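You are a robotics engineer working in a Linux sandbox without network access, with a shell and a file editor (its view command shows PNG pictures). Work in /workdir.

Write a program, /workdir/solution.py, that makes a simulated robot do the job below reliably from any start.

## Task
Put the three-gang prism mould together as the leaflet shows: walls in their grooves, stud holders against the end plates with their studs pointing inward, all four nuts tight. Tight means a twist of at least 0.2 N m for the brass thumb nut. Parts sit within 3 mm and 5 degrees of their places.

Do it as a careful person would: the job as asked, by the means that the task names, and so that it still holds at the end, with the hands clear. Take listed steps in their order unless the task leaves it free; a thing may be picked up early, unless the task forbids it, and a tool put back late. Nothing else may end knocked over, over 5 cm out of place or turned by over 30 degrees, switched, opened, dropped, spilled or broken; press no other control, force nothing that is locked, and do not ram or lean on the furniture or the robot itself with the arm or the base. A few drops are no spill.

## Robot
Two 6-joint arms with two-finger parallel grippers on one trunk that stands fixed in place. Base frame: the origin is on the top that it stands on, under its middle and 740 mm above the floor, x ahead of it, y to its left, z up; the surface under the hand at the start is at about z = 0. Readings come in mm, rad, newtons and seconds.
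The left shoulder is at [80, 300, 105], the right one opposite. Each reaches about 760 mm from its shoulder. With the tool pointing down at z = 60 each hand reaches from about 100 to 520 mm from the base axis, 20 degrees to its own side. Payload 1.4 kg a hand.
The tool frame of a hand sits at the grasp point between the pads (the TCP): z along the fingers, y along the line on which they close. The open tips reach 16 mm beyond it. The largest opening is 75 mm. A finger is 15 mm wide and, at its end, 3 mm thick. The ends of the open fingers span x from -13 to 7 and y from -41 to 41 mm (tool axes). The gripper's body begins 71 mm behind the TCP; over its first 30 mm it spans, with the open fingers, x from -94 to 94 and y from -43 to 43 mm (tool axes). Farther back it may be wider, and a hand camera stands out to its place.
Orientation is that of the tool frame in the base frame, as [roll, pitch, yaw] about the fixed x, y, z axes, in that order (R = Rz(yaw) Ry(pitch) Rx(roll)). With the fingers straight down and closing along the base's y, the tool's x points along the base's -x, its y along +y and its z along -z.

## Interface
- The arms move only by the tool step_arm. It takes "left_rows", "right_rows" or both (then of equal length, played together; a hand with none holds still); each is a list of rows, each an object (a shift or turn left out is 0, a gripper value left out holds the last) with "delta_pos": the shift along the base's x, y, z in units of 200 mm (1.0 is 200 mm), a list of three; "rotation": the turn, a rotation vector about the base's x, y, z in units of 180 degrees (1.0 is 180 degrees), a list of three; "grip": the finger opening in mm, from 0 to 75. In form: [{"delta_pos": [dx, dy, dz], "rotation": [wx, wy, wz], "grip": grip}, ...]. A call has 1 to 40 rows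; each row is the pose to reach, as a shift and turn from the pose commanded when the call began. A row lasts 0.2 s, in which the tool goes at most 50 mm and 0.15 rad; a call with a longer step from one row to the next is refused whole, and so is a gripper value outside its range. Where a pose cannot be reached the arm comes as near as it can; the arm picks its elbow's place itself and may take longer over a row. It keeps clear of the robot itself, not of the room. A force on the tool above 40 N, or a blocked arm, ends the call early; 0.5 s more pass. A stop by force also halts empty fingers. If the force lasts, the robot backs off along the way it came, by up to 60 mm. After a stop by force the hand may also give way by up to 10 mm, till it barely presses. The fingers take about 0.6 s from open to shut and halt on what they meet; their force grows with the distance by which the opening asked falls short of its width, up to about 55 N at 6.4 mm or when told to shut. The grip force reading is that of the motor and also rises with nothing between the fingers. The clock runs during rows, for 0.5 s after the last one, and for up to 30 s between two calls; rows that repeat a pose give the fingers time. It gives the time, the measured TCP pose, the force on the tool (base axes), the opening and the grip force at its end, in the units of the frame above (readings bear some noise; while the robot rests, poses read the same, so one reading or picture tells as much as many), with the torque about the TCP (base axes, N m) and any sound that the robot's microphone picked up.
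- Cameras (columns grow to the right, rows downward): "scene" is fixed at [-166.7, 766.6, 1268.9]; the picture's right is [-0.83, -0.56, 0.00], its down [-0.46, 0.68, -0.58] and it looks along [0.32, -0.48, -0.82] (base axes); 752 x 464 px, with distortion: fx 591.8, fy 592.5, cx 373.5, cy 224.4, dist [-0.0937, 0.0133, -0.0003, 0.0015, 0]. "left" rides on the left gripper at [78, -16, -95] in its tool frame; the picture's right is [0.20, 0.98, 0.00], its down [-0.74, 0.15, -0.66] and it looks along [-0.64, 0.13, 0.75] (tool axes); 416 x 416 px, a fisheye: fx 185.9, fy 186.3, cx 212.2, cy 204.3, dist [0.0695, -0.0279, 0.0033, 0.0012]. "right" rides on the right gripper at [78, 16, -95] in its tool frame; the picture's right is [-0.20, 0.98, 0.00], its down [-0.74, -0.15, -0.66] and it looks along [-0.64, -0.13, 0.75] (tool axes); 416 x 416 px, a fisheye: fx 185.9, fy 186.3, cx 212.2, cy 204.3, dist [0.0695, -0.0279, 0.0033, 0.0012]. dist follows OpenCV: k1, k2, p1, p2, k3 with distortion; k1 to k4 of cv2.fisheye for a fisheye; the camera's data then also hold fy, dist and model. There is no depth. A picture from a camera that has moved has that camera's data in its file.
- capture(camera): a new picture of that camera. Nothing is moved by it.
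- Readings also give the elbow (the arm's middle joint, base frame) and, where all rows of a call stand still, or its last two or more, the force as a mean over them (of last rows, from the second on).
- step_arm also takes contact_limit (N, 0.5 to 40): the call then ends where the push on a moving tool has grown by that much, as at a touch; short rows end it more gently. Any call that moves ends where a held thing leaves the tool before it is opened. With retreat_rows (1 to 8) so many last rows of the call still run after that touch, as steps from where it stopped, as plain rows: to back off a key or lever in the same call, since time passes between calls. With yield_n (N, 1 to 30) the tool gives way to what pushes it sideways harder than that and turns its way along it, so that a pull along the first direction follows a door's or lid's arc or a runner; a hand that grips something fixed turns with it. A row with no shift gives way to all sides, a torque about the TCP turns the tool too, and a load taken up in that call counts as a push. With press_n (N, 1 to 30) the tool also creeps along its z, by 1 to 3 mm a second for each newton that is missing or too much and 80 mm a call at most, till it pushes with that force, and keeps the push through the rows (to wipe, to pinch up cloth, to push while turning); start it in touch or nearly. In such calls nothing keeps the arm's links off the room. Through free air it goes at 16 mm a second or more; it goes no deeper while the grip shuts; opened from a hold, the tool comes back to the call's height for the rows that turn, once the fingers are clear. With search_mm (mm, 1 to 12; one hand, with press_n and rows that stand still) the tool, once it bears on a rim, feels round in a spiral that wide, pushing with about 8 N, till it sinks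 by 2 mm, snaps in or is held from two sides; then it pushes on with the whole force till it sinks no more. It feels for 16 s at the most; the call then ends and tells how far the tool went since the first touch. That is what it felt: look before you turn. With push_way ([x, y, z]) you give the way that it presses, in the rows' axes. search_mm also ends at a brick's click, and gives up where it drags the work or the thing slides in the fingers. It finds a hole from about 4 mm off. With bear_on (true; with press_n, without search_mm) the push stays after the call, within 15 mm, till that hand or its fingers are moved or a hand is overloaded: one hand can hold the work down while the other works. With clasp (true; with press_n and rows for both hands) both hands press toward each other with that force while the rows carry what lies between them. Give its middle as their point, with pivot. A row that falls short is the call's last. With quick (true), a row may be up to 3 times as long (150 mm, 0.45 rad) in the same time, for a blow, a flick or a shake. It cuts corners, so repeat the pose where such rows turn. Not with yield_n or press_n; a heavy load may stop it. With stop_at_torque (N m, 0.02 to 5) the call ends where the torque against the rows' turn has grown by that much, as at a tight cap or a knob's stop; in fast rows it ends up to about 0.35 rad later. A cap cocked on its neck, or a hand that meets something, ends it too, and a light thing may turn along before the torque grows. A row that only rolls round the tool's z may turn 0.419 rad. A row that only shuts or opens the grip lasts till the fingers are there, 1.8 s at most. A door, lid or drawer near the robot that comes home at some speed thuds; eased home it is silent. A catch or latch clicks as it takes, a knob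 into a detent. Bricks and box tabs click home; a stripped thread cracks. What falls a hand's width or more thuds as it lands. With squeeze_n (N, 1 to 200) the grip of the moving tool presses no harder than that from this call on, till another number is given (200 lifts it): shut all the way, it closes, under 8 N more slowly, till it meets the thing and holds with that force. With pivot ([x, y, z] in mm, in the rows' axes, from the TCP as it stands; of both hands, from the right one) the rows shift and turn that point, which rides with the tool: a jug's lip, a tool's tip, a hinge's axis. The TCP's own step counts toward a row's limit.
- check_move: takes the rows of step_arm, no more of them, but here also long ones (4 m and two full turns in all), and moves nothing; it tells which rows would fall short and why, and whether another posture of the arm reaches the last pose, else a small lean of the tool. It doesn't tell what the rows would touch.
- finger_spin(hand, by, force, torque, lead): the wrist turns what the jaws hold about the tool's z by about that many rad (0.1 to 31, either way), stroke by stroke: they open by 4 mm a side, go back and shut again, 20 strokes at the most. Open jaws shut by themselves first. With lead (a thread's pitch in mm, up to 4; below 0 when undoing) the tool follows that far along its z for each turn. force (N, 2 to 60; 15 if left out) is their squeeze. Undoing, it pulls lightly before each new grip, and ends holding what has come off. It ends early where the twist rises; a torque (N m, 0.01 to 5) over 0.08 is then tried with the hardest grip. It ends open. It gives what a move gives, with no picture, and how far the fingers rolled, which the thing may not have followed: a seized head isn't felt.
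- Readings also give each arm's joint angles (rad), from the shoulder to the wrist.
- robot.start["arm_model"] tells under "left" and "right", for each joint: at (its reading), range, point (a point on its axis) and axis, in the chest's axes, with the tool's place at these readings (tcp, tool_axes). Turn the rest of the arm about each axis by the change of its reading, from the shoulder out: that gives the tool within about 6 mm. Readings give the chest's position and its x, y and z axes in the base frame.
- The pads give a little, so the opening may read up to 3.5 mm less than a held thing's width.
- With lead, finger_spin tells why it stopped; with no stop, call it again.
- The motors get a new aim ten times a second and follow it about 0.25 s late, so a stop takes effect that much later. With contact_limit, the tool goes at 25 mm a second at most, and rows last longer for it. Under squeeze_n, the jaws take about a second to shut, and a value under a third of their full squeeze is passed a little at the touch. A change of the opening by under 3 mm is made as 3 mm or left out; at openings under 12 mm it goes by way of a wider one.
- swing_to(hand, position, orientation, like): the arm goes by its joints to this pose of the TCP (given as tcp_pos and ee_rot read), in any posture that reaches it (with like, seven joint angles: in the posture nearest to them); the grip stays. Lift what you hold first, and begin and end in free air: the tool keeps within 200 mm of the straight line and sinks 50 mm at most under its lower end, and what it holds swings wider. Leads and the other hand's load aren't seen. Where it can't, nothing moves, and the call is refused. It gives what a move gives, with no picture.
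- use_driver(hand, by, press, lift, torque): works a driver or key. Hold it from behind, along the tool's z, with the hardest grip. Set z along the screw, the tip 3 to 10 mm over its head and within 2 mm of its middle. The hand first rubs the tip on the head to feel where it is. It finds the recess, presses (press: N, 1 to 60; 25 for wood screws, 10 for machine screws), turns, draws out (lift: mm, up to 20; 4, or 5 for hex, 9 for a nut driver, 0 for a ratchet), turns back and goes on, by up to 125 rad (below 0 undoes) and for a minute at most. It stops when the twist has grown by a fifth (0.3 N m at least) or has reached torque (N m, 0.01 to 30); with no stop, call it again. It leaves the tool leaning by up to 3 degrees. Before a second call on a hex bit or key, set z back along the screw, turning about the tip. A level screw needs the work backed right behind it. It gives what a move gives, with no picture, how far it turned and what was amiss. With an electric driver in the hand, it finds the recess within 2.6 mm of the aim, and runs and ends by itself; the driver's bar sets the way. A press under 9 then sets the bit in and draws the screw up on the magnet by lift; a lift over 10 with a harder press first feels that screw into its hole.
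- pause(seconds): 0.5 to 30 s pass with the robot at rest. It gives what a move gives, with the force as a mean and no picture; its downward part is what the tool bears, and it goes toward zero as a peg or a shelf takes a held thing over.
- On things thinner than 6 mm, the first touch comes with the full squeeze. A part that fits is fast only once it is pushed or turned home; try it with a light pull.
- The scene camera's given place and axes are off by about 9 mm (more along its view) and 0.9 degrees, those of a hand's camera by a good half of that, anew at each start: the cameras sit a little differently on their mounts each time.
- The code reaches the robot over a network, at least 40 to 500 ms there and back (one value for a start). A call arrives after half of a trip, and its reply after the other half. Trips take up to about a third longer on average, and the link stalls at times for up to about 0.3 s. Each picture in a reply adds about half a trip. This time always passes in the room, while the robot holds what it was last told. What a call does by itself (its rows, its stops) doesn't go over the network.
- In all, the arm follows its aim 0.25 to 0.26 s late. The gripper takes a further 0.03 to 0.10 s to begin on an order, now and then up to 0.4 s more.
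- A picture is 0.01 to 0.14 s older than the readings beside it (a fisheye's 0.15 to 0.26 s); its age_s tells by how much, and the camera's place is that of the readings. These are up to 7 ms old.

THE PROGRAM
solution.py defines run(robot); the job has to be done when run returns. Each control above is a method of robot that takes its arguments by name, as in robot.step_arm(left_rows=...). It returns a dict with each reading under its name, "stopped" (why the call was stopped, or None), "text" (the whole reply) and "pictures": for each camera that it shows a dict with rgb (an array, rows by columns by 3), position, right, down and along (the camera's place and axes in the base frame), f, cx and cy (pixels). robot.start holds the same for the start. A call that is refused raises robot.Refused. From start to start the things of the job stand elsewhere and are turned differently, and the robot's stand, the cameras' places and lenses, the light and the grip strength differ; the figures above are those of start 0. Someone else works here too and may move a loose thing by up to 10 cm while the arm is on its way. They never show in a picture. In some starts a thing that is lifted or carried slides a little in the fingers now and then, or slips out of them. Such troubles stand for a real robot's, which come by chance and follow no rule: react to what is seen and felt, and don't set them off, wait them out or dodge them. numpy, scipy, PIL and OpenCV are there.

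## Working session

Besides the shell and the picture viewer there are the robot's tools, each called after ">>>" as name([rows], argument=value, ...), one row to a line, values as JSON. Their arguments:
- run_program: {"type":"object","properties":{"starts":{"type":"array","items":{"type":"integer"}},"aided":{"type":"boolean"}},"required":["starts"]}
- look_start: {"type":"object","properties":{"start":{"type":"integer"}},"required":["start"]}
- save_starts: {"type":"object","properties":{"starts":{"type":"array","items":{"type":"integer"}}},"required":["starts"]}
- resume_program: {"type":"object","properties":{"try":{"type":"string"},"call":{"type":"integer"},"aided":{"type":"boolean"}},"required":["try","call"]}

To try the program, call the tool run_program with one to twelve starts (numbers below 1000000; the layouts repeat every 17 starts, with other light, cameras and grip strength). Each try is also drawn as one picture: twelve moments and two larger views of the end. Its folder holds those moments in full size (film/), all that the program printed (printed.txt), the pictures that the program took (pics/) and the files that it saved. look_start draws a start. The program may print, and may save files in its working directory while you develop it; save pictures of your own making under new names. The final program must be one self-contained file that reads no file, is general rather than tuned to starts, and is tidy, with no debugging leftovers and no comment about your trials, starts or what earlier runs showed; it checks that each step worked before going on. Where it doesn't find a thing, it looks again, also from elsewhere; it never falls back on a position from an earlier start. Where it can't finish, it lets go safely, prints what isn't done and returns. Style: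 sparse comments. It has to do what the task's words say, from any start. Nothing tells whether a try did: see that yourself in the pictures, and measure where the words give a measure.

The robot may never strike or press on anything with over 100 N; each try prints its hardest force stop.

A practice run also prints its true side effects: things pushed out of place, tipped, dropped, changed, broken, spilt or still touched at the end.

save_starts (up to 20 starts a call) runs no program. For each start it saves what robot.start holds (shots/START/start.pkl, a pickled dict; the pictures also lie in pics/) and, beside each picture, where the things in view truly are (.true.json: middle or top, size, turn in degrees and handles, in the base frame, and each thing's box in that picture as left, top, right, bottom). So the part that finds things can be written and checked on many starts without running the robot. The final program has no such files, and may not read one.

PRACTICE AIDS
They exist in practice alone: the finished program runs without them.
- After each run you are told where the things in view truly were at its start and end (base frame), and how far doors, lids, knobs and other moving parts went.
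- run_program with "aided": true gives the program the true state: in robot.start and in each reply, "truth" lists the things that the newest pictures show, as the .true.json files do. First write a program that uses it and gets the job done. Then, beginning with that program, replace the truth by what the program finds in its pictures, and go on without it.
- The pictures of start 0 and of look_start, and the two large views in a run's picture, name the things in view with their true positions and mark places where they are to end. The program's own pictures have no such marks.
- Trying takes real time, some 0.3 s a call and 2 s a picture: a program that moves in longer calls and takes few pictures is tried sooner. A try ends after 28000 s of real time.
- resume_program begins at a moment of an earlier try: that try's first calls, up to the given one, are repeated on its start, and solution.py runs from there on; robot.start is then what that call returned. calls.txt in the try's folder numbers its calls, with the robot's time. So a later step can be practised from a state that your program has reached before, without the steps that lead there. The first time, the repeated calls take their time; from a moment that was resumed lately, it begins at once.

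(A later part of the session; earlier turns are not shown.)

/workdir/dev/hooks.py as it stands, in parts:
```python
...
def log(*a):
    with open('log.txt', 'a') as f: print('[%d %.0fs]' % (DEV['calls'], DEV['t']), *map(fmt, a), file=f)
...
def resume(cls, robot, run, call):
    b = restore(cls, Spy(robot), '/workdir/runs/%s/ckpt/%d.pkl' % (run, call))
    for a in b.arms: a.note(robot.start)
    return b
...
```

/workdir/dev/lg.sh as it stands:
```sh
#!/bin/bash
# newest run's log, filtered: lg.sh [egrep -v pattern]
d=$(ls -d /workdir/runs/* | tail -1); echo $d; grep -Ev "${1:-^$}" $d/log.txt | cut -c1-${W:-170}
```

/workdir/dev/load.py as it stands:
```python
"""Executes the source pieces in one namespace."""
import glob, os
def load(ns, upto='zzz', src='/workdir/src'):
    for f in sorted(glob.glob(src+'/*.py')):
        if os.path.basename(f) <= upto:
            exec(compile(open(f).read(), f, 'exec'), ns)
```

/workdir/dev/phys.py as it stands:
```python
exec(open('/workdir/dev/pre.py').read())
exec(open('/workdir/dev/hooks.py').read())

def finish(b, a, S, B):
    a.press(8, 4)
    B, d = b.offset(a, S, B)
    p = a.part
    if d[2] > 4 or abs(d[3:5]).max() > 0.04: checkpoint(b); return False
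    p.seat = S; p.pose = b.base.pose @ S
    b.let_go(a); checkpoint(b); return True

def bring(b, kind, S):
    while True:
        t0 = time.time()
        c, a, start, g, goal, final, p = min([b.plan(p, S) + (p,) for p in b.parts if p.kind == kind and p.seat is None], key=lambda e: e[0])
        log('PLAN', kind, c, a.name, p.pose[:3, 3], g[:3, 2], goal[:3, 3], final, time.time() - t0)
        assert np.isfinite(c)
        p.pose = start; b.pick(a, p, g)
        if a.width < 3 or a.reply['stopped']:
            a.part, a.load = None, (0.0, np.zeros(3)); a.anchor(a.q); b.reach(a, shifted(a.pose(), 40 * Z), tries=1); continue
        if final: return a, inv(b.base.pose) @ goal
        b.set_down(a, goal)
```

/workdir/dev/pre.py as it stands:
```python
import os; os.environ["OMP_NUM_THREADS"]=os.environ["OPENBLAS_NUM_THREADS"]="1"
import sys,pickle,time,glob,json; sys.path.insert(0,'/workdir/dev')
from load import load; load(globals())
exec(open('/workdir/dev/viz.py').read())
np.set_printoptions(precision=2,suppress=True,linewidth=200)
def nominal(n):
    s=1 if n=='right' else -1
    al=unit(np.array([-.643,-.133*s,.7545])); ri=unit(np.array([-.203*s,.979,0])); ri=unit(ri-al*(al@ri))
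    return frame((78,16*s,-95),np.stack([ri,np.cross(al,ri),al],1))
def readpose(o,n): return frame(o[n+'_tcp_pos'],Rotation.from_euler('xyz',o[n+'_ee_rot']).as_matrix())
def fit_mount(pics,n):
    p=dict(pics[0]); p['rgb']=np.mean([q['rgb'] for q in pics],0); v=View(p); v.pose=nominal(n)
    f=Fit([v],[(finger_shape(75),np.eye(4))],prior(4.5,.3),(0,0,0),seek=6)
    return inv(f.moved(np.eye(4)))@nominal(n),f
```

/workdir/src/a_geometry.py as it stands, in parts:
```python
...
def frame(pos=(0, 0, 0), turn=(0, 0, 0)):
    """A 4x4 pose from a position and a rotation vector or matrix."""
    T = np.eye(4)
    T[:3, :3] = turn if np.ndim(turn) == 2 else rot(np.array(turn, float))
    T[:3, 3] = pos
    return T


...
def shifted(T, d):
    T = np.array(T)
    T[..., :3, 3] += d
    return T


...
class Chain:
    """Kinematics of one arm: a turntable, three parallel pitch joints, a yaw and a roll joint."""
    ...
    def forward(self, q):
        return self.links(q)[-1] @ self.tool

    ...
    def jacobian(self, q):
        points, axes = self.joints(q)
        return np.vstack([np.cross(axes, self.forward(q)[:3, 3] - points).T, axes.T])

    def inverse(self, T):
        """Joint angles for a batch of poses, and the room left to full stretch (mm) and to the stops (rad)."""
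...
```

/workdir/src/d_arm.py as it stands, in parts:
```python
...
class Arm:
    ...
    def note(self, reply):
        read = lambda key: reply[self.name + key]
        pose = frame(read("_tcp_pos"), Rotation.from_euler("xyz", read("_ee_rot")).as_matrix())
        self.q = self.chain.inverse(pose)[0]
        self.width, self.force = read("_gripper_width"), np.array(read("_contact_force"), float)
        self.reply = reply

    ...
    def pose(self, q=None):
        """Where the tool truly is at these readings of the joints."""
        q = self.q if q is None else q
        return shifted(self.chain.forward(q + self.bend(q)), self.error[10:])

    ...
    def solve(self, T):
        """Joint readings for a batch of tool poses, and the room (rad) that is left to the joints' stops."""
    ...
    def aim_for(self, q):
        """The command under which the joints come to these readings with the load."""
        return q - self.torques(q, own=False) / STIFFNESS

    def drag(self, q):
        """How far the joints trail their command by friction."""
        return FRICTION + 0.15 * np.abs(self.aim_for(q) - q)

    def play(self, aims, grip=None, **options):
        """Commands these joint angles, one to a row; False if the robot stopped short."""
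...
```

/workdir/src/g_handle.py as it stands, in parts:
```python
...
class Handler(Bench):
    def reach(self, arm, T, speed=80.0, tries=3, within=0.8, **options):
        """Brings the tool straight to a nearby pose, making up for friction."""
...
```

```bash
cd /workdir; dev/lg.sh "route|sight|closing|TEXT stopped" | tail -n +12
```

```text
[125 181s]   reach [-0.45 -0.56  2.63] [-0.14 -0.06  0.  ] [ 1.7 -2.5 -7.   6.8 -0.1  1.7] [  2. -12. -16.  13.  -0.   2.]
[125 181s] PLAN end 1.27 right [169.28 -59.08   0.  ] [ 0.1   0.   -0.99] [ 369.15 -127.83   10.  ] True 0.27
[130 191s]   reach [1.32 1.26 2.49] [ 0.11 -0.07 -0.51] [ -2.5   1.7 -12.2   8.6   0.7   6.4] [ 4. 18. -3.  2. -6.  0.]
[132 194s]   reach [-0.33 -0.12  0.71] [-0.13  0.09 -0.41] [ 0.2  0.2 -3.1  6.2  0.4  7.3] [ 0. 10.  6. -0.  0.  7.]
[133 195s]   reach [-0.81 -0.03  0.61] [-0.08  0.11 -0.23] [ 1.6 -0.6 -1.7  4.8 -0.6  5.7] [  2.   9. -11.  11.  -1.  13.]
[134 196s]   reach [-0.81 -0.03  0.61] [-0.08  0.11 -0.23] [ 1.6 -0.6 -1.7  4.8 -0.6  5.7] [  2.   9. -12.  16.  -1.  19.]
[136 198s] closed 13.90 55.20
[137 200s]   reach [-1.51 -2.22  0.58] [-0.73  0.46 -0.2 ] [ 0.2  3.1 -4.7 17.1 -0.7  3.7] [  0. -10. -16.  26.  -1.   3.]
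[138 200s] held [-0.04  0.21  0.06] [-0.32 -0.1   0.1 ] 0.96 114.03 at [ 2.23  0.36 27.62]
[142 206s] held [ 0.25  0.19 -0.34] [-0.04  0.12 -0.17] 0.90 109.11 at [ 2.54  0.57 27.28]
[142 206s] mould [-1.97 -2.43 -1.07] [-0.28  0.34 -0.28] 0.97 258.92
[142 206s] OFFSET [ 3.96 -3.51 72.68] [-0.89 -0.33  0.56] [ 2.3  2.4 -4.9]
[143 208s]   reach [-1.26 -1.63  2.18] [-0.41  0.43 -0.16] [ -1.2   1.7 -10.3  18.8   3.1   1.3] [ -7. -12.   2.  14.  -4.   7.]
[144 209s]   reach [-1.06  0.21  1.89] [-0.15  0.18  0.05] [ 2.3  0.2 -7.5 11.4  1.1  1.3] [ -4.  14. -19.  24.   9.   8.]
[145 210s]   reach [-0.25 -1.47 -0.71] [-0.15  0.18 -0.24] [-3.   0.3  2.7  1.2  1.1  1. ] [  2.  14. -17.  25.   9.   7.]
[146 210s] held [ 0.03 -0.02 -0.16] [-0.07  0.14  0.03] 0.91 111.19 at [ 2.63  0.58 27.11]
[146 210s] mould [-0.92  0.78 -0.53] [0.   0.22 0.17] 0.97 254.94
[146 210s] OFFSET [ 0.89 -1.15 62.41] [-0.24 -0.26  0.04] [-2.9 -0.6 -8.2]
[147 211s]   reach [2.08 1.7  2.24] [ 0.41 -0.48 -0.06] [ 0.2 -0.4 -9.2 -1.2 -2.5  1.6] [ 2. 12.  2. 21.  6.  8.]
[148 212s]   reach [2.56 0.03 1.51] [-0.22 -0.58 -0.12] [ 0.4  1.6 -9.2  0.3  8.4  1.9] [  2.  14. -21.  23.   2.   8.]
[149 213s]   reach [-1.53 -0.19 -2.11] [-0.13  0.25 -0.03] [ 1.4 -0.6  9.6 -3.8  0.1  1.8] [  3.  14. -11.  21.   7.   8.]
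[150 213s] held [ 0.03  0.01 -0.17] [-0.01  0.13 -0.01] 0.89 107.00 at [ 2.72  0.59 26.94]
[150 213s] mould [ 0.28 -0.14 -0.03] [ 0.06 -0.02 -0.03] 0.97 253.43
[150 213s] OFFSET [ 0.5  -1.18 63.32] [-0.1  -0.1   0.07] [-3.7 -2.2 -7.6]
[151 215s]   reach [-2.77 -1.17  0.87] [-0.41  0.76 -0.01] [ 0.7  2.7 -5.9 18.8  0.4  0.8] [  3. -11.   6.  14.   7.   7.]
[152 216s]   reach [-1.79 -0.98  1.49] [-0.27  0.52 -0.1 ] [-0.2  1.6 -7.3 16.3  0.2  1.5] [  2.  15. -19.  30.   6.   8.]
[153 217s]   reach [ 0.04 -0.12  0.05] [ 0.02  0.04 -0.05] [-0.7  0.4 -0.7  0.9 -0.6  0.3] [  2.  16. -20.  29.   5.   7.]
[154 217s] held [ 0.01 -0.01  0.18] [ 0.01 -0.03 -0.01] 0.90 107.78 at [ 2.72  0.58 27.11]
[154 217s] mould [-0.18  0.04  0.02] [ 0.01 -0.04 -0.  ] 0.96 254.97
[154 217s] OFFSET [ 0.07 -0.15 60.75] [-0.03  0.04  0.06] [-3.3 -3.3 -8.2]
[154 217s] CHECKPOINT 154
[155 238s] TEXT the right tool went since the first touch: [0.5, 0.2, -1.1]
[157 239s] held [-0.65  0.07 -0.05] [-0.06  0.01 -0.05] 0.86 106.85 at [ 2.08  0.67 27.06]
[157 239s] mould [ 0.39 -1.25 -0.44] [ 0.06  0.02 -0.12] 0.95 205.82
[157 239s] OFFSET [ 0.95 -1.32 -0.14] [-1.15 -0.78  0.75] [-0.6 -0.9 -0.3]
[159 244s]   reach [0.58 0.34 2.2 ] [ 0.36 -0.58 -0.06] [-0.4 -9.7  4.  -6.2 -0.9  0.7] [ -0. -20.  -5.   0.  -1.   1.]
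[159 244s] CHECKPOINT 159
[159 244s] PLAN wall 8.20 left [278. 263.   0.] [ 0.  0. -1.] [170. -60.   0.] False 5.82
[164 259s]   reach [ 0.75 -0.58 -0.29] [ 0.09 -0.35 -0.28] [ 4.3 -1.7  2.7 -6.2  3.7 -0.5] [ 10. -12.  12. -13.  10.   6.]
[166 261s]   reach [ 0.79 -0.01  1.07] [-0.08 -0.42 -0.23] [ 0.1 -6.6  0.8 -1.7  1.3 -3.9] [ 0.  3. 10. -8.  1. -4.]
[167 262s]   reach [ 1.23 -0.49  0.91] [ 0.01 -0.29 -0.23] [ 2.  -1.4 -2.8 -0.5  2.1 -2. ] [  2. -11.   6.  -7.   2.  -2.]
[169 264s] closed 9.90 55.10
[170 266s]   reach [-1.46  0.63  0.18] [0.16 0.58 0.11] [-1.3  4.  -3.2 10.2 -1.   0.6] [ -1.  -8. -14.  19.  -1.   1.]
[171 266s] held [ 0.21 -0.56  0.24] [-0.07 -0.59 -0.  ] 0.97 43.72 at [-0.94  0.19 29.04]
[175 275s] held [ 0.53 -0.05  0.76] [ 0.18 -0.15  0.37] 0.94 45.01 at [-0.49  0.04 29.79]
[176 276s]   reach [0.21 1.11 2.19] [0.34 0.04 0.03] [-0.9 -0.8 -8.  14.8  1.9 -0.4] [-7. 17.  1.  7. -7. -4.]
[177 277s]   reach [-1.43  0.63  2.16] [ 0.2   0.1  -0.08] [ 2.7 -2.8 -4.6 11.5 -0.2  1.4] [ -5.  15. -16.  19.   9.  -3.]
[179 280s] set down [ 1.49 -2.75 -0.32 -0.01 -0.   -0.  ]
[181 284s]   reach [-0.38 -0.32  2.42] [-0.57 -0.21  0.01] [  0.9 -10.5   5.5  -5.7  -0.7   1.1] [  1. -20.  -3.   1.  -1.   1.]
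[181 284s] PLAN wall 2.45 right [171.49 -62.75   0.  ] [ 0.21  0.   -0.98] [452.79 -40.33  10.  ] True 4.82
[186 299s]   reach [0.49 0.85 0.37] [ 0.32 -0.2  -0.02] [ 0.1 -2.7  1.2 -5.1  0.7  0.4] [  6.   7.  10. -11.   1.  -6.]
[188 301s]   reach [0.3  0.44 0.06] [ 0.39 -0.15  0.23] [-0.6 -4.9  4.9 -8.  -1.4 -4.6] [ -1.   5.  14. -14.  -1.  -5.]
[189 302s]   reach [0.6  0.85 2.42] [-0.06  0.11  0.04] [ -1.4   1.7 -12.2  12.   -1.5  -1.8] [-1. -8.  2. -2. -2. -2.]
[190 303s]   reach [0.72 2.33 0.87] [ 0.3  -0.07  0.1 ] [ 0.7  3.  -6.7 -1.7 -1.4 -0.9] [  1.  -7. -16.   5.  -1.  -1.]
[192 305s] closed 9.90 54.80
[193 307s]   reach [-0.43 -0.08  0.75] [-0.2   0.18  0.01] [ 0.5  2.4 -5.5  7.8 -1.3  0.4] [  0. -10. -17.  16.  -1.   0.]
[194 307s] held [ 0.02 -1.15  0.45] [-0.03  0.32  0.16] 0.96 47.23 at [ 3.05 -0.41 28.22]
[198 314s] held [-0.21  0.64 -2.14] [ 0.04  0.81 -0.15] 0.96 51.40 at [ 3.24  0.2  26.04]
[198 314s] mould [ 0.01 -0.91 -1.97] [0.07 0.52 0.06] 0.94 333.06
[198 314s] OFFSET [-0.44  1.42 54.07] [-0.27  1.36  0.21] [-5.8 -3.6 -8.1]
[199 316s]   reach [-0.88 -0.86  1.71] [-0.1  -0.08  0.1 ] [ 0.4 -6.6  5.1  1.7  2.1 -1.8] [ -5. -21.  17.  -6.  -4.  -8.]
[200 317s]   reach [0.57 1.05 1.58] [ 0.   -0.1  -0.01] [  1.5   5.9 -16.8   9.2   1.2   1.7] [ -4. -15.  -0.  17.   7.  -5.]
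[201 318s]   reach [ 1.48 -0.47 -0.94] [ 0.12 -0.   -0.39] [-3.2  3.5 -2.4 -2.9 -1.2  3.9] [  2.  18. -14.  14.   5.  -2.]
[202 318s] held [ 0.04  0.1  -0.91] [-0.04 -0.17  0.06] 0.94 47.21 at [ 3.2   0.32 25.14]
[202 318s] mould [-0.46  0.7  -0.1 ] [0.1  0.07 0.2 ] 0.93 349.20
[202 318s] OFFSET [-0.59  1.09 44.91] [-0.04  0.05  0.14] [-5.3 -3.8 -6.9]
[203 320s]   reach [-3.43 -0.23 -1.34] [-0.36  0.56  0.11] [ 3.5 -2.5  9.6  4.3  0.1  1.7] [-2. 16. -4. -2.  6. -2.]
[204 321s]   reach [0.68 0.4  0.39] [ 0.23  0.18 -0.34] [ -2.    6.  -12.3   5.9  -4.5   4.7] [ 3. -9. -1. 12.  1.  1.]
[205 322s]   reach [-0.65  0.95 -2.85] [-0.15  0.28  0.2 ] [ 2.3  6.1  0.5 -0.8 -0.6 -1.2] [ -3.  20. -11.  12.  -6.   5.]
[206 322s] held [-0.14  0.08 -0.19] [ 0.01 -0.18 -0.07] 0.93 46.80 at [ 2.99  0.39 24.96]
[206 322s] mould [ 0.85 -1.04 -0.37] [-0.05  0.09 -0.29] 0.97 333.18
[206 322s] OFFSET [ 0.33  0.17 46.45] [-0.37 -0.41  0.15] [-0.5 -1.  -5.1]
[206 322s] CHECKPOINT 206
[207 342s] TEXT the right tool went since the first touch: [0.1, 0.2, -0.4]
[209 343s] held [-0.32  0.09 -1.05] [-0.08  1.12 -0.48] 0.82 52.15 at [ 3.16  0.48 23.84]
[209 343s] mould [-2.26  1.27 -0.08] [-0.12 -0.16  0.22] 0.96 285.32
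[209 343s] OFFSET [ 0.33 -0.42  2.39] [-1.52 -1.51 -0.01] [-0.2  0.9 -0.2]
[211 347s]   reach [-0.15  0.06 -1.74] [-0.22  0.14  0.04] [ 1.   4.2 -0.6  0.6  2.  -0. ] [  1.  14. -10.   7.   2.  -0.]
[211 347s] CHECKPOINT 211
[211 347s] PLAN wall 2.92 left [338. 222.   0.] [ 0.21  0.   -0.98] [403.01 -35.61  10.  ] True 0.49
[216 359s]   reach [ 0.56 -0.68  0.75] [-0.12 -0.32 -0.37] [ 1.6 -3.2  0.3 -2.1 -0.5 -4.9] [  7. -13.   9.  -8.   6.   1.]
[218 362s]   reach [ 1.25 -0.58  0.29] [-0.08 -0.21 -0.32] [ 0.5  1.2 -2.5 -1.6 -0.5 -5.1] [ 1. 11.  6. -8. -7. -5.]
[220 364s] closed 9.90 55.00
[221 366s]   reach [-1.36 -0.08 -0.03] [-0.    0.54 -0.07] [ 0.   3.5 -3.5  9.6 -3.  -1. ] [  0.  -9. -15.  18.  -3.  -1.]
[222 366s] held [-0.15 -0.45  0.23] [-0.06 -0.34 -0.01] 0.91 41.99 at [ 4.02 -0.12 28.09]
[226 372s] held [-0.04 -0.16 -0.78] [-0.11  0.62 -0.02] 0.92 40.80 at [ 4.29 -0.23 27.26]
[226 372s] mould [-1.02 -0.59 -0.34] [ 0.27  0.42 -0.45] 0.86 392.20
[226 372s] OFFSET [-4.72 -7.71 52.38] [-1.59  0.76  0.64] [-4.   4.5 -8.3]
[227 374s]   reach [-1.66  1.52  2.45] [ 0.31  0.13 -0.25] [ 1.1 -2.4 -5.3 14.2  1.9 -3.5] [  1. -17.   6.   7.  -5. -10.]
[228 375s]   reach [-1.19  1.8   0.3 ] [0.37 0.38 0.32] [-1.   2.1 -5.  11.9  0.4  4.7] [  4. -14. -16.  20.   7.  -5.]
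[229 376s]   reach [-2.11 -0.95 -2.07] [ 0.    0.29 -0.37] [ 3.3 -4.6 16.9 -8.1 -4.  -2.7] [-2. 10.  0. 11.  2.  4.]
[230 376s] held [-0.11 -0.08 -0.43] [-0.05 -0.22  0.03] 0.91 40.12 at [ 4.07 -0.29 26.85]
[230 376s] mould [ 1.97  1.29 -0.13] [-0.13 -0.18  0.32] 0.86 388.10
[230 376s] OFFSET [-0.36 -0.13 45.65] [-0.15  0.08  0.03] [ 5.  -5.4 -3. ]
[230 376s] CHECKPOINT 230
[231 397s] TEXT the left tool went since the first touch: [0.2, -0.4, -0.5]
[233 397s] held [-0.81 -0.14 -0.69] [0.08 1.36 0.39] 0.83 45.68 at [ 3.9  -0.44 26.05]
[233 397s] mould [-2.91 -0.38 -2.51] [-0.06  0.51 -0.21] 0.85 280.71
[233 397s] OFFSET [-1.33 -0.16  1.64] [-1.21  1.2  -0.37] [-2.   2.2 -1.7]
[235 401s]   reach [-0.16  1.21 -1.09] [0.09 0.18 0.07] [-1.9 -2.4  8.5 -2.6 -1.1 -0.5] [-2.  7. -0.  4. -1. -1.]
[235 401s] CHECKPOINT 235
[235 401s] PLAN wall 1.62 left [442. 245.   0.] [ 0.1   0.   -0.99] [353.23 -30.89  10.  ] True 0.37
[241 409s]   reach [ 0.85 -0.9   2.36] [-0.06 -0.59 -0.1 ] [ 2.4 -7.3  0.8 -4.   1.1  0.5] [ -3. -17.  10. -10.   1.  -6.]
[243 411s]   reach [ 1.33  0.87 -0.53] [-0.09 -0.2  -0.04] [-3.2  1.4 -0.1 -4.7 -1.2 -3.9] [ -3.  11.   9. -11.  -1.  -4.]
[244 412s]   reach [0.24 0.39 2.68] [-0.02 -0.1  -0.05] [-1.  -3.7 -5.6  7.7 -0.1 -2. ] [-6.  6.  3. -3. -0. -2.]
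[245 413s]   reach [1.72 0.   1.22] [-0.13 -0.35  0.03] [-1.3 -0.8 -4.2 -1.4 -1.1 -0.8] [ -7. -11. -13.   5.  -1.  -1.]
[247 415s] closed 9.90 55.30
[248 417s]   reach [-1.73  0.56  2.14] [-0.05  0.38  0.13] [-1.6 -2.3 -4.9 13.9 -2.1  0.7] [ -2. -16. -16.  21.  -2.   1.]
[249 417s] held [ 0.18 -0.21  1.68] [ 0.13 -0.48 -0.12] 0.99 43.13 at [ 0.46  0.37 29.82]
[253 424s] held [-0.4  -0.66 -1.74] [-0.15  0.6   0.02] 0.85 42.70 at [ 0.37 -0.21 28.07]
[253 424s] mould [-0.28  0.29 -1.88] [ 0.11  0.56 -0.34] 0.87 494.98
[253 424s] OFFSET [ 0.46  1.32 57.56] [-0.28 -0.76  0.08] [-4.9  5.4 -7.8]
[254 426s]   reach [-0.63  1.79  1.96] [ 0.43 -0.    0.23] [ 0.2 -0.7 -5.7 12.2  5.1  3.9] [ -5. -15.   6.   7.  -2.  -2.]
[255 427s]   reach [-1.7   0.33  1.34] [ 0.15  0.21 -0.17] [ 2.1 -0.9 -3.4  9.1 -1.2 -0.8] [ -3. -15. -15.  16.   6.   6.]
[256 428s]   reach [0.02 1.91 0.83] [ 0.14  0.22 -0.11] [-3.1 -1.8  0.1  6.7 -1.7 -5. ] [  2. -17. -15.  22.   5.   2.]
[257 428s] held [-0.03 -0.16 -0.49] [-0.05  0.07  0.04] 0.90 42.27 at [ 0.38 -0.35 27.58]
[257 428s] mould [ 0.24 -0.19  1.98] [-0.15 -0.02  0.08] 0.87 475.54
[257 428s] OFFSET [-1.66  0.1  40.68] [-0.25 -0.1  -0.01] [ 3.7 -4.  -6.1]
[258 430s]   reach [ 0.84 -0.15  0.42] [ 0.12 -0.22  0.04] [ 0.4  3.  -6.7  2.8  4.5  0.9] [ -5. -14. -21.  25.  -2.  -6.]
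[259 431s]   reach [-0.37 -0.62 -1.65] [-0.11  0.19  0.13] [-0.   1.3  4.1 -4.9 -3.8  2.5] [ -5.  15. -17.  20.   3.  -4.]
[260 432s]   reach [-1.03  1.68  3.34] [0.2  0.04 0.13] [-0.  -4.5 -5.  12.8  1.9  2.1] [-5. 11.  6.  7. -5. -4.]
[261 432s] held [-0.01  0.01 -0.24] [-0.03  0.06 -0.03] 0.88 42.58 at [ 0.4  -0.32 27.33]
[261 432s] mould [ 1.02  0.83 -0.94] [0.03 0.12 0.18] 0.86 469.91
[261 432s] OFFSET [-2.54 -0.38 40.84] [-0.21  0.16 -0.27] [ 0.6 -2.3 -4.1]
[262 434s]   reach [-0.51  2.21 -0.78] [0.42 0.28 0.25] [-2.   0.3  3.5  5.3  1.   2.2] [ -7. -14.  -8.  13.  -3.  -3.]
[263 435s]   reach [ 1.12 -1.02  2.47] [-0.14 -0.26  0.1 ] [  0.2   3.8 -16.6   7.7   2.1   1.9] [ -7. -11.  -5.  18.  -2.  -4.]
[264 436s]   reach [-0.5  -0.87 -0.49] [-0.07 -0.11  0.03] [ 2.3 -1.4  4.3 -5.2  0.9  2.7] [-5. 13. -7. 14.  8. -3.]
[265 436s] held [-0.08 -0.02 -0.27] [-0.08 -0.24  0.02] 0.85 42.15 at [ 0.21 -0.31 27.06]
[265 436s] mould [0.76 0.52 0.16] [-0.01  0.01 -0.02] 0.87 474.02
[265 436s] OFFSET [ 0.19  0.33 43.61] [ 0.02  0.17 -0.02] [-0.6 -0.5 -4.5]
[265 436s] CHECKPOINT 265
[266 456s] TEXT the left tool went since the first touch: [0.4, 0.0, -0.3]
[268 457s] held [ 0.42  0.08 -0.85] [-0.04 -0.03  0.06] 0.90 42.34 at [ 0.62 -0.21 26.22]
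[268 457s] mould [-2.25 -1.15 -0.47] [ 0.01  0.22 -0.19] 0.81 317.36
[268 457s] OFFSET [ 0.14 -0.26  0.89] [-0.53  1.07 -0.16] [ 2.5 -3.5  0.6]
[270 460s]   reach [-0.07  0.51 -0.16] [0.2  0.15 0.14] [-0.6  3.7 -5.5  6.1  0.4  1.9] [ -1.  14. -15.  12.   0.   2.]
[270 460s] CHECKPOINT 270
[270 460s] PLAN wall 1.36 left [199. 246.   0.] [ 0.1   0.   -0.99] [303.46 -26.17  10.  ] True 0.22
[275 470s]   reach [ 0.46 -0.19 -0.72] [-0.08  0.02 -0.17] [-0.9  2.8  1.7 -4.8 -1.6 -3.9] [ -6.  -7.  11. -11.  -8. -10.]
[277 472s]   reach [1.75 0.15 0.89] [-0.12 -0.42  0.08] [-4.2 -2.4 -2.7 -3.  -0.6 -2.8] [ 1.  8.  6. -9. -1. -3.]
[279 474s] closed 9.90 55.20
[280 476s]   reach [-1.69  0.08 -0.62] [0.18 0.6  0.01] [3.1 5.2 0.4 6.1 1.1 3.3] [  3.  -6. -11.  14.   1.   3.]
[281 476s] held [-0.08  0.71  0.09] [ 0.02  0.12 -0.03] 0.95 44.49 at [ 1.67 -0.31 28.14]
[286 487s] held [-0.13  0.02 -0.68] [-0.11 -0.44 -0.35] 0.94 43.91 at [ 1.32 -0.24 27.48]
[286 487s] mould [-0.48 -0.07 -0.72] [-0.    0.52 -0.17] 0.89 514.33
[286 487s] OFFSET [-1.14 -1.61 55.33] [-0.68  0.6   0.68] [ 4.5 -7.4 -3.4]
[287 489s]   reach [1.42 1.46 1.51] [ 0.38 -0.22  0.2 ] [-2.1  2.1 -8.6  9.9  7.1  1. ] [ 3. 16.  3.  4.  0. -6.]
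[288 490s]   reach [-2.21  0.03  1.39] [-0.03  0.11 -0.03] [ 3.5 -5.2  2.9  2.9 -1.7  3.1] [-2. 11. -9.  9.  5. -3.]
[289 491s]   reach [0.9  0.82 1.73] [-0.01 -0.17  0.11] [-2.  -2.6 -2.6  3.5  2.3 -0.3] [  3. -16.   9.  12.  -5.   6.]
[290 491s] held [ 0.03 -0.22  0.15] [-0.12 -0.1   0.19] 0.87 43.93 at [ 1.3  -0.4  27.63]
[290 491s] mould [ 0.04 -0.41  1.24] [-0.1   0.1  -0.06] 0.89 461.63
[290 491s] OFFSET [-0.46  1.06 39.87] [-0.06 -0.01 -0.22] [ 4.4 -4.2 -3.3]
[291 492s]   reach [-0.1  -0.45  1.27] [ 0.08 -0.28 -0.04] [ 2.8 -0.4 -4.2  2.9  5.1  1.7] [ -3.  13. -16.  15.   2.   7.]
[292 494s]   reach [ 0.23  1.8  -0.72] [0.22 0.1  0.09] [-2.6 -1.5  5.7  0.3  0.7 -1. ] [  3.  12. -10.  16.   8.   4.]
[293 495s]   reach [-0.09 -2.79  1.85] [-0.47 -0.09 -0.26] [  2.8   1.6 -10.7   1.3  -3.4  -1.5] [ -3. -12.   0.  15.   3.   4.]
[294 495s] held [ 0.03 -0.1   0.06] [-0.15  0.12  0.1 ] 0.86 43.85 at [ 1.39 -0.43 27.68]
[294 495s] mould [1.84 1.54 0.36] [0.03 0.13 0.33] 0.88 471.74
[294 495s] OFFSET [ 1.38  1.89 40.7 ] [-0.15 -0.56 -0.16] [ 3.9 -5.9 -4.9]
[295 496s]   reach [ 0.53  0.23 -0.22] [ 0.25 -0.27 -0.35] [ 1.5  1.1 -0.3  0.6  6.2 -5. ] [ -4.  15. -12.  17.   0.   1.]
[296 497s]   reach [ 1.65  0.53 -0.18] [-0.12 -0.13  0.28] [-3.9 -0.8  1.8 -4.2  0.8  1.1] [ 2. 14. -9. 11.  8. -5.]
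[297 498s]   reach [-1.53  1.15  1.31] [0.31 0.2  0.12] [ 1.4 -1.  -2.9 10.5  0.4  3.4] [-4. 14.  9.  5.  7. -3.]
[298 498s] held [-0.1   0.24 -0.54] [-0.01 -0.23 -0.23] 0.90 43.70 at [ 1.17 -0.19 27.15]
[298 498s] mould [ 0.2   0.03 -0.72] [ 0.11  0.12 -0.08] 0.90 470.27
[298 498s] OFFSET [-1.4  -1.85 42.99] [-0.35  0.62  0.18] [ 0.2 -2.  -3.7]
[299 500s]   reach [0.55 2.34 0.11] [0.58 0.18 0.11] [-3.   4.2 -6.  12.6  3.  -1.3] [  2.  18. -17.  18.  10.  -3.]
[300 501s]   reach [-1.81 -0.05 -0.09] [-0.02  0.37 -0.05] [ 1.5 -0.8  1.7  2.7 -5.4  1. ] [ -4.  17. -16.  19.   4.  -1.]
[301 502s]   reach [ 2.45 -0.55  3.16] [-0.62 -0.62  0.23] [-3.1 -8.  -0.9 -6.6  3.   0.8] [ 2. 10. 10. 10. -4. -1.]
[302 502s] held [ 0.02 -0.1   0.17] [-0.05  0.01  0.09] 0.88 44.10 at [ 1.2  -0.26 27.32]
[302 502s] mould [-1.91 -1.73  0.08] [-0.06  0.13 -0.22] 0.87 469.98
[302 502s] OFFSET [ 2.53  1.04 39.57] [ 0.5  -0.63 -0.09] [ 0.8 -1.  -3.5]
[302 502s] CHECKPOINT 302
[303 507s] STOPPED stopped in row 2 (left hand): it sank and bears again, or is held from two sides; the commanded pose is now the measured one
[303 507s] TEXT the left tool went since the first touch: [-0.6, 0.5, -15.4] | stopped in row 2 (left hand): it sank and bears again, or is held from two sides; the comma
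[305 508s] held [-1.52  0.5  -0.63] [0.23 1.6  0.75] 0.75 44.12 at [ 0.45  0.15 26.65]
[305 508s] mould [ 0.34 -0.23 -0.53] [-0.3   0.05  0.09] 0.82 446.92
[305 508s] OFFSET [ 6.84  1.15 20.26] [ 0.08 -8.12 -1.52] [-0.6 -1.2  0.6]
[305 508s] CHECKPOINT 305
```

```bash
cd /workdir; cat > solution.py <<'E'
exec(open('/workdir/dev/phys.py').read())
def run(robot):
    b = resume(Handler, robot, '015_start0', 302); a = b.arms[0]
    def go(tag, d, n=1, rest=1):
        q0, a0 = a.q.copy(), a.aim.copy()
        a.play([a0 + d * (i + 1) / n for i in range(n)] + [a0 + d] * rest)
        log(tag, 'moved', ((a.q - q0) * 1000).round(1), 'lag', ((a.aim - a.aim_for(a.q)) * 1000).round(1))
    z = np.zeros(6); E = np.eye(6) / 1000
    b.reach(a, shifted(a.pose(), 45 * Z), tries=1)
    for i in range(3): go('still', z, rest=0)
    b.reach(a, shifted(a.pose(), -15 * Z), tries=1)
    for i in range(3): go('still', z, rest=0)
    for j, s, f in ((2, 1, 24), (3, -1, 16), (1, -1, 30), (0, 1, 8), (4, 1, 12)):
        for d in (s * 5, s * 2, s * 2, s * 5, -s * f * .7, -s * 4, -s * 4, -s * 4, -s * 4, -s * 2): go('j%d %+.0f' % (j + 1, d), d * E[j])
        go('j%d ramp' % (j + 1), s * (f + 8) * E[j], 6); go('still', z, rest=0)
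E
```

```text
(no output)
```

>>> resume_program(try="015_start0", call=302)

```text
start 0: the program ran to its end; ended at 548 s after 68 calls; force stops 0; side effects: gang wall is still touched; picture: runs/016_start0/film.png
truly, at the start (base frame, mm): studded base plate middle [385.0, -34.0, 34.0], turned -96.0 degrees; grooved end plate middle [460.0, 462.0, 20.0], turned 65.0 degrees; grooved end plate middle [245.0, 380.0, 20.0], turned -90.0 degrees; mould wall middle [199.0, 246.0, 20.0], turned -115.0 degrees; mould wall middle [278.0, 263.0, 20.0], turned -80.0 degrees; mould wall middle [338.0, 222.0, 20.0], turned -91.0 degrees; mould wall middle [442.0, 245.0, 20.0], turned 120.0 degrees; brass stud holder middle [244.0, -222.0, 28.0], turned -93.0 degrees; brass stud holder middle [241.0, -282.0, 28.0], turned -93.0 degrees; brass stud holder middle [238.0, -342.0, 28.0], turned -93.0 degrees; brass stud holder middle [316.0, -211.0, 28.0], turned 87.0 degrees; brass stud holder middle [313.0, -271.0, 28.0], turned 87.0 degrees; brass stud holder middle [310.0, -331.0, 28.0], turned 87.0 degrees; blue clamp bar middle [388.0, -407.0, 5.0], turned -91.0 degrees; blue clamp bar middle [295.0, -561.0, 5.0], turned 117.0 degrees; brass thumb nut middle [138.0, 49.0, 8.0], turned 83.0 degrees
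truly, at the end (base frame, mm): studded base plate middle [385.0, -34.0, 34.0], turned -96.0 degrees; grooved end plate middle [395.0, 60.0, 30.0], turned 84.0 degrees; grooved end plate middle [376.0, -129.0, 30.0], turned -96.0 degrees; mould wall middle [310.0, -28.0, 96.0], turned 84.0 degrees; mould wall middle [461.0, -38.0, 50.0], turned 83.0 degrees; mould wall middle [343.0, 221.0, 20.0], turned -90.0 degrees; mould wall middle [360.0, -31.0, 30.0], turned 84.0 degrees; brass stud holder middle [244.0, -222.0, 28.0], turned -93.0 degrees; brass stud holder middle [241.0, -282.0, 28.0], turned -93.0 degrees; brass stud holder middle [238.0, -342.0, 28.0], turned -93.0 degrees; brass stud holder middle [316.0, -211.0, 28.0], turned 87.0 degrees; brass stud holder middle [313.0, -271.0, 28.0], turned 87.0 degrees; brass stud holder middle [310.0, -331.0, 28.0], turned 87.0 degrees; blue clamp bar middle [388.0, -407.0, 5.0], turned -91.0 degrees; blue clamp bar middle [295.0, -561.0, 5.0], turned 117.0 degrees; brass thumb nut middle [138.0, 49.0, 8.0], turned 83.0 degrees
```

```bash
cd /workdir; dev/lg.sh | sed 's/^\[[0-9 s]*\] //; s/  */ /g'
```

```text
/workdir/runs/016_start0
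 reach [-2.35 1.2 0.31] [ 0.34 0.31 -0.04] [ 2.6 -1.9 2.6 7.6 -1. 1.9] [ 3. 12. -8. 16. -1. 2.]
still moved [0. 0. 0. 0. 0. 0.] lag [ 2.6 12. -8.5 15.6 -1.2 2.1]
still moved [-0.1 0.8 -1.3 0.5 -0. -0.1] lag [ 2.6 11.2 -7.2 15.1 -1.2 2.1]
still moved [ 0. 0.1 -0.6 0.5 0. 0. ] lag [ 2.6 11.1 -6.6 14.6 -1.2 2.1]
 reach [-1.09 0.8 4.21] [-0.2 -0.1 -0.1] [ 1. -8.9 -2.7 7.7 -0.5 -0.7] [ 1. -22. 9. 1. -1. -1.]
still moved [ 0. 0.1 -0.5 0.4 0. 0. ] lag [ 1. -22.5 9.1 0.1 -0.6 -0.8]
still moved [-0.1 -0.4 0.7 -0.3 -0. -0.1] lag [ 1.1 -22.1 8.4 0.3 -0.6 -0.7]
still moved [ 0.2 -0.3 0.5 -0.2 0. 0.2] lag [ 0.9 -21.8 8. 0.5 -0.6 -0.8]
j3 +5 moved [ 0.7 -4.7 9.9 -6.1 -0.6 0.8] lag [ 0.2 -17.2 3.1 6.7 0. -1.6]
j3 +2 moved [0. 0. 0. 0. 0. 0.] lag [ 0.2 -17.2 5.1 6.7 0. -1.6]
j3 +2 moved [-1.1 -3.2 6.4 -1. -1.1 -2.3] lag [ 1.3 -14. 0.6 7.4 1.2 0.6]
j3 +5 moved [ 0.9 0.9 -0.3 -0.7 0.1 0.9] lag [ 0.4 -14.9 5.9 8.1 1.1 -0.3]
j3 -17 moved [-0. -0.4 -4.3 2.5 -0.5 0.2] lag [ 0.5 -14.5 -6.6 5.9 1.7 -0.4]
j3 -4 moved [ 0.3 -0.8 -3.5 -0.6 1.3 1.7] lag [ 0.2 -13.7 -7. 7.2 0.4 -2. ]
j3 -4 moved [ 0.2 0.8 -10.1 2.4 0.3 -1.2] lag [ -0. -14.3 -0.7 5.8 -0. -0.7]
j3 -4 moved [-0.4 -1.1 -0.3 -0.1 -1.3 -0.2] lag [ 0.4 -13.2 -4.4 6.1 1.5 -0.5]
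j3 -4 moved [-0.2 0. -3.2 -4.5 1.3 0.5] lag [ 0.5 -13.1 -5.1 11.7 0.1 -0.8]
j3 -2 moved [ 0.1 -0.4 -0.1 -0.1 0.8 0.1] lag [ 0.4 -12.7 -6.9 11.9 -0.8 -0.9]
j3 ramp moved [ 0. -3.4 16.7 2. -2.4 0.7] lag [ 0.4 -9.6 8.1 7.8 1.8 -1.9]
still moved [-0.1 -0.4 0.7 -0.3 -0. -0.1] lag [ 0.5 -9.2 7.4 8. 1.9 -1.8]
j4 -5 moved [-0.6 -0.1 4.5 -7.2 0.1 -0.4] lag [ 1.2 -9. 3. 10.6 1.7 -1.3]
j4 -2 moved [0. 0. 0. 0. 0. 0.] lag [ 1.2 -9. 3. 8.6 1.7 -1.3]
j4 -2 moved [ 0.1 -0.7 1.2 -0.4 0. 0.1] lag [ 1.1 -8.3 1.8 7.1 1.7 -1.4]
j4 -5 moved [ 0.7 1.2 2. -7.4 0.2 -0.9] lag [ 0.4 -9.4 -0.1 10. 1.5 -0.4]
j4 +11 moved [-0.9 0.2 1. 3.7 0.5 0.7] lag [ 1.3 -9.7 -1.2 16.8 1. -1.1]
j4 +4 moved [-0. -0.9 1.9 2.5 0.4 -0.3] lag [ 1.3 -8.9 -3.2 17.7 0.5 -0.9]
j4 +4 moved [-0. 0.9 -1. 2.9 -0.2 -0.2] lag [ 1.3 -9.8 -2.2 18.4 0.8 -0.7]
j4 +4 moved [-0.4 0.7 -1.9 1.3 -0. -0.4] lag [ 1.7 -10.5 -0.3 21.1 0.8 -0.3]
j4 +4 moved [ 0.8 -0.6 0.9 12.3 -0.7 1.7] lag [ 0.9 -10.1 -1.4 11.1 1.6 -2.2]
j4 +2 moved [0. 0. 0. 0. 0. 0.] lag [ 0.9 -10.1 -1.4 13.1 1.6 -2.2]
j4 ramp moved [ 0.1 0. -1. -7.3 1.9 -1.3] lag [ 0.9 -10. -0.3 -2.4 -0.5 -0.8]
still moved [0. 0. 0. 0. 0. 0.] lag [ 0.9 -10. -0.3 -2.4 -0.5 -0.8]
j2 -5 moved [ -0.1 -1.4 2. -12. -0.5 0.9] lag [ 0.9 -13.4 -2.2 11.2 0.1 -1.5]
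j2 -2 moved [ 1. -0.8 0.9 -0. -0.1 -1. ] lag [ -0. -14.6 -3.1 11.2 0.2 -0.5]
j2 -2 moved [-0.1 -0.4 0.2 0.2 -0. -0.1] lag [ 0.1 -16.2 -3.2 11. 0.3 -0.3]
j2 -5 moved [-0.9 -3.9 -3.7 1.3 -0.2 0.7] lag [ 1. -17.3 0.6 10.7 0.5 -1. ]
j2 +21 moved [ 1.1 -1.5 5.2 -3. 0.7 0. ] lag [-0.1 5.2 -4.6 13.6 -0.3 -1. ]
j2 +4 moved [-1.2 0.6 -0.2 1. -1.5 -0.3] lag [ 1. 8.6 -4.4 12.4 1.4 -0.8]
j2 +4 moved [ 0.8 0.6 -1. 0.4 -0. -0.2] lag [ 0.2 12. -3.4 12. 1.5 -0.6]
j2 +4 moved [-0.7 3.9 -2.6 3.6 0.5 0.8] lag [ 1. 12. -0.9 7.7 1. -1.5]
j2 +4 moved [-1.1 0.9 -0.7 -2.3 -0.7 -0.8] lag [ 2. 15.2 -0.1 10.3 1.7 -0.6]
j2 +2 moved [ 1.2 0.8 1.6 -0.3 0.7 1. ] lag [ 0.9 16.4 -1.7 10.3 0.9 -1.6]
j2 ramp moved [ 0.7 -2.3 -2.3 3.9 0.8 0.7] lag [ 0.2 -19.4 0.5 6.5 0. -2.3]
still moved [-0.2 0.4 -1. 0.6 -0. -0.2] lag [ 0.4 -19.7 1.5 5.9 0.1 -2.1]
j1 +5 moved [ 3.2 -2. 2. -2.7 0. -1.5] lag [ 2.1 -17.7 -0.5 9. 0. -0.5]
j1 +2 moved [-0.4 0.3 0.3 0.1 -0.8 -0.5] lag [ 4.6 -18. -0.8 8.8 0.9 -0.1]
j1 +2 moved [ 0.8 0. -0.5 0.4 0.1 0.8] lag [ 5.7 -18. -0.3 8.4 0.8 -0.9]
j1 +5 moved [ 5.9 -1. 1.4 -1.5 1.3 -2. ] lag [ 4.9 -17. -1.7 10.1 -0.6 1.2]
j1 -6 moved [-1.5 -0.1 0.2 -0.1 0.1 0.5] lag [ 0.8 -16.8 -1.9 10.2 -0.7 0.7]
j1 -4 moved [-1.9 -1.3 1.7 -0.4 0. 0.1] lag [ -1.3 -15.5 -3.6 10.7 -0.7 0.6]
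j1 -4 moved [-3.3 3. -4.1 3.1 -2.3 -0.5] lag [ -2. -18.5 0.5 7.2 1.9 1. ]
j1 -4 moved [ 0. -2.4 3.5 -3.1 2.3 0.2] lag [ -6. -16.1 -3. 10.7 -0.6 0.9]
j1 -4 moved [-3.5 0.2 -0.8 1.2 -0.7 0.5] lag [ -6.5 -16.4 -2.2 9.4 0.1 0.4]
j1 -2 moved [-2.3 1.3 -3.2 2. -0. -0.3] lag [ -6.2 -17.6 1. 7.4 0.2 0.7]
j1 ramp moved [ 4.7 -1.1 0.9 -1.2 -1.5 -1.1] lag [ 5.1 -16.5 0.1 8.8 1.8 1.8]
still moved [ 0.2 -0.3 0.5 -0.2 0. 0.2] lag [ 4.9 -16.2 -0.4 9. 1.7 1.6]
j5 +5 moved [ 1.5 -1. 1.6 -1.7 4.5 1.5] lag [ 3.4 -15.1 -1.9 10.9 1.8 0.3]
j5 +2 moved [ 0.1 0.5 -1.2 0.7 0. 0.1] lag [ 3.3 -15.6 -0.7 10.2 3.8 0.1]
j5 +2 moved [-0.4 -0.5 0.4 0.1 -0.1 -0.4] lag [ 3.7 -15.1 -1.1 10. 5.8 0.6]
j5 +5 moved [-0.4 1.5 -2.2 2.3 1.2 -0.6] lag [ 4.1 -16.6 1.1 7.5 9.4 1.2]
j5 -8 moved [ 0.4 -1.4 1.7 -1.9 -1.2 0.6] lag [ 3.7 -15.2 -0.6 9.6 2.4 0.6]
j5 -4 moved [ 0.7 0.2 -0.3 0.1 -0. -0.3] lag [ 3. -15.4 -0.3 9.5 -1.5 0.9]
j5 -4 moved [-0.8 1.1 -1.5 0.5 -7.8 0.3] lag [ 3.9 -16.5 1.2 8.9 3. 0.4]
j5 -4 moved [ 0.5 -0.1 -0.3 0.3 0.1 0.5] lag [ 3.3 -16.4 1.5 8.6 -1. -0.1]
j5 -4 moved [ 1. 0.4 -1.1 0.7 -0. -0. ] lag [ 2.4 -16.8 2.6 8. -5. -0.1]
j5 -2 moved [-0.4 -0.9 1.1 0.2 -3.6 -0.4] lag [ 2.8 -16. 1.4 7.7 -3.1 0.2]
j5 ramp moved [-0.6 -1.2 1.1 -0.8 5.7 -0.6] lag [ 3.4 -14.8 0.4 8.7 10.7 1. ]
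still moved [0. 0. 0. 0. 0. 0.] lag [ 3.4 -14.8 0.4 8.7 10.7 1. ]
```

```bash
cd /workdir; cat > tmp/v.py <<'E'
exec(open('/workdir/dev/pre.py').read())
np.set_printoptions(precision=2)
for run in ('004_start0','004_start2','004_start5'):
    d=pickle.load(open(f'runs/{run}/log.pkl','rb'))
    for n in ('left','right'):
        ch=Chain(d['start']['arm_model'][n],frame(d['start']['chest position'],np.array(d['start']['chest axes']).T))
        R=[];G=[];seen=set(); still=[]
        for e in d['log']:
            o=e['o']
            if e['kind']!='go': continue
            q=np.array(o[n+'_joint angles'])[ch.used]; T=readpose(o,n)
            if e['arm']!=n: still.append(np.r_[q,T[:3,3]]); continue
            R.append(ch.inverse(T)[0]-q); G.append(gap(ch.forward(q),T))
        R=np.array(R)*1000;G=np.array(G)*[1,1,1,1000,1000,1000]
        print(run,n,len(R),'dq',R.mean(0),R.std(0),'gap',G.mean(0),G.std(0))
        S=np.array(still); print('    still diffs',np.abs(np.diff(S,axis=0))[:6].round(4)*[1000,1000,1000,1000,1000,1000,1,1,1] if run=='004_start0' and n=='right' else '')
E
python3 tmp/v.py
```

```text
004_start0 left 61 dq [ 0.15 -0.41  0.7  -0.25  0.06  0.14] [0.69 0.82 1.1  1.11 0.82 1.18] gap [-0.12 -0.03 -0.05 -0.1  -0.03  0.01] [0.21 0.25 0.19 0.85 0.98 1.25]
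    still diffs 
004_start0 right 61 dq [ 0.49 -0.54  1.01 -0.89  0.07  0.6 ] [0.87 0.95 1.11 1.11 0.84 0.94] gap [-0.11  0.11 -0.09  0.16 -0.47 -0.1 ] [0.31 0.21 0.26 0.96 1.44 0.93]
    still diffs [[398.  520.  419.   66.    9.    7.  143.8  84.6  50.2]
 [  0.    0.    2.    0.    0.    0.    0.1   0.2   0.2]
 [  0.    0.    0.    0.    0.    0.    0.1   0.    0. ]
 [  0.    0.    0.    0.    0.    0.    0.1   0.    0.1]
 [  0.    0.    0.    0.    0.    0.    0.    0.    0. ]
 [  0.    0.    0.    0.    0.    0.    0.1   0.    0. ]]
004_start2 left 61 dq [-0.42 -0.05  0.7  -0.52 -0.28 -0.12] [0.78 0.87 1.2  1.17 0.85 0.92] gap [ 0.03  0.12 -0.15 -0.15  0.22  0.26] [0.24 0.26 0.22 0.9  1.08 1.11]
    still diffs 
004_start2 right 61 dq [ 0.3  -0.02  0.13 -0.23 -0.17  0.4 ] [0.76 0.91 1.03 0.95 0.96 1.06] gap [-0.03  0.13 -0.04  0.24  0.04 -0.06] [0.23 0.22 0.24 1.03 1.08 1.09]
    still diffs 
004_start5 left 61 dq [-0.03 -0.27  0.39 -0.23 -0.02 -0.11] [0.68 0.98 1.07 0.89 0.87 0.9 ] gap [-0.06  0.01 -0.02 -0.1  -0.05 -0.09] [0.24 0.25 0.3  1.1  1.04 0.89]
    still diffs 
004_start5 right 61 dq [ 0.24  0.22  0.22 -0.32  0.01  0.19] [0.82 0.92 1.01 0.89 0.92 0.95] gap [ 0.    0.1  -0.11  0.01  0.15  0.04] [0.24 0.23 0.25 1.06 1.02 1.1 ]
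    still diffs 
```

```bash
cd /workdir; python3 - <<'E'
p='src/d_arm.py'; s=open(p).read()
s=s.replace('''        self.q = self.chain.inverse(pose)[0]
''','''        q = np.array(read("_joint angles"), float)[self.chain.used]
        trust = np.repeat((0.0007 / 0.15, 0.0007 / 0.001), 3)
        J = trust[:, None] * self.chain.jacobian(q)
        self.q = q + np.linalg.solve(J.T @ J + np.eye(6), J.T @ (trust * gap(self.chain.forward(q), pose)))
''')
open(p,'w').write(s)
E
cat > solution.py <<'E'
exec(open('/workdir/dev/phys.py').read())
def run(robot):
    b = resume(Handler, robot, '015_start0', 302); a = b.arms[0]
    b.reach(a, shifted(a.pose(), 25 * Z), tries=1)
    J = a.chain.jacobian(a.q); up = np.linalg.solve(J, [0, 0, 1, 0, 0, 0]); log('up', up * 1000, a.q)
    s = np.sign(up); s[0] = 1; s[4] = -np.sign(J[:2, 0] @ J[:2, 4]); s[5] = -np.sign(J[5, 0] * J[5, 5])
    aim = a.aim.copy(); rng = np.random.default_rng(0)
    for name, extra, prof in (('fast', 8, [1, 1, .5, 0, 0]), ('slow', 8, [1, 1, .5, .3, .15, .05, 0, 0]), ('wide', 16, [1, 1, .6, .3, .1, 0, 0]), ('short', 10, [1, 1, .3, 0])):
        A = s * (2 * a.drag(a.q) + extra / 1000); R = []; Q = []
        for i in range(8):
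            d = np.r_[rng.normal(0, 1.5, 2), 0, 0, 0, rng.normal(0, .005)]; g = aim + np.linalg.solve(J, d)
            a.play([g + A * t for t in prof])
            R.append(gap(a.chain.forward(g), a.chain.forward(a.q)) / [1, 1, 1, DEG, DEG, DEG]); Q.append((g - a.aim_for(a.q)) * 1000)
        log(name, 'mean', np.mean(R, 0), 'std', np.std(R, 0), 'lag', np.mean(Q, 0), np.std(Q, 0))
    T = a.chain.forward(a.q)
    for i in range(4):
        a.play([g + A * t for t in prof]); T = a.chain.forward(a.q)
        a.play([g - up * z for z in (2, 4, 6, 8, 8)]); log('down', gap(T, a.chain.forward(a.q)) / [1, 1, 1, DEG, DEG, DEG])
E
```

```text
(no output)
```

>>> resume_program(try="015_start0", call=302)

```text
start 0: the program ran to its end; ended at 546 s after 41 calls; force stops 0; side effects: gang wall is still touched; picture: runs/017_start0/film.png
truly, at the start (base frame, mm): studded base plate middle [385.0, -34.0, 34.0], turned -96.0 degrees; grooved end plate middle [460.0, 462.0, 20.0], turned 65.0 degrees; grooved end plate middle [245.0, 380.0, 20.0], turned -90.0 degrees; mould wall middle [199.0, 246.0, 20.0], turned -115.0 degrees; mould wall middle [278.0, 263.0, 20.0], turned -80.0 degrees; mould wall middle [338.0, 222.0, 20.0], turned -91.0 degrees; mould wall middle [442.0, 245.0, 20.0], turned 120.0 degrees; brass stud holder middle [244.0, -222.0, 28.0], turned -93.0 degrees; brass stud holder middle [241.0, -282.0, 28.0], turned -93.0 degrees; brass stud holder middle [238.0, -342.0, 28.0], turned -93.0 degrees; brass stud holder middle [316.0, -211.0, 28.0], turned 87.0 degrees; brass stud holder middle [313.0, -271.0, 28.0], turned 87.0 degrees; brass stud holder middle [310.0, -331.0, 28.0], turned 87.0 degrees; blue clamp bar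 middle [388.0, -407.0, 5.0], turned -91.0 degrees; blue clamp bar middle [295.0, -561.0, 5.0], turned 117.0 degrees; brass thumb nut middle [138.0, 49.0, 8.0], turned 83.0 degrees
truly, at the end (base frame, mm): studded base plate middle [385.0, -34.0, 34.0], turned -96.0 degrees; grooved end plate middle [395.0, 60.0, 30.0], turned 84.0 degrees; grooved end plate middle [376.0, -129.0, 30.0], turned -96.0 degrees; mould wall middle [307.0, -29.0, 78.0], turned 85.0 degrees; mould wall middle [461.0, -38.0, 50.0], turned 83.0 degrees; mould wall middle [343.0, 221.0, 20.0], turned -90.0 degrees; mould wall middle [360.0, -31.0, 30.0], turned 84.0 degrees; brass stud holder middle [244.0, -222.0, 28.0], turned -93.0 degrees; brass stud holder middle [241.0, -282.0, 28.0], turned -93.0 degrees; brass stud holder middle [238.0, -342.0, 28.0], turned -93.0 degrees; brass stud holder middle [316.0, -211.0, 28.0], turned 87.0 degrees; brass stud holder middle [313.0, -271.0, 28.0], turned 87.0 degrees; brass stud holder middle [310.0, -331.0, 28.0], turned 87.0 degrees; blue clamp bar middle [388.0, -407.0, 5.0], turned -91.0 degrees; blue clamp bar middle [295.0, -561.0, 5.0], turned 117.0 degrees; brass thumb nut middle [138.0, 49.0, 8.0], turned 83.0 degrees
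```

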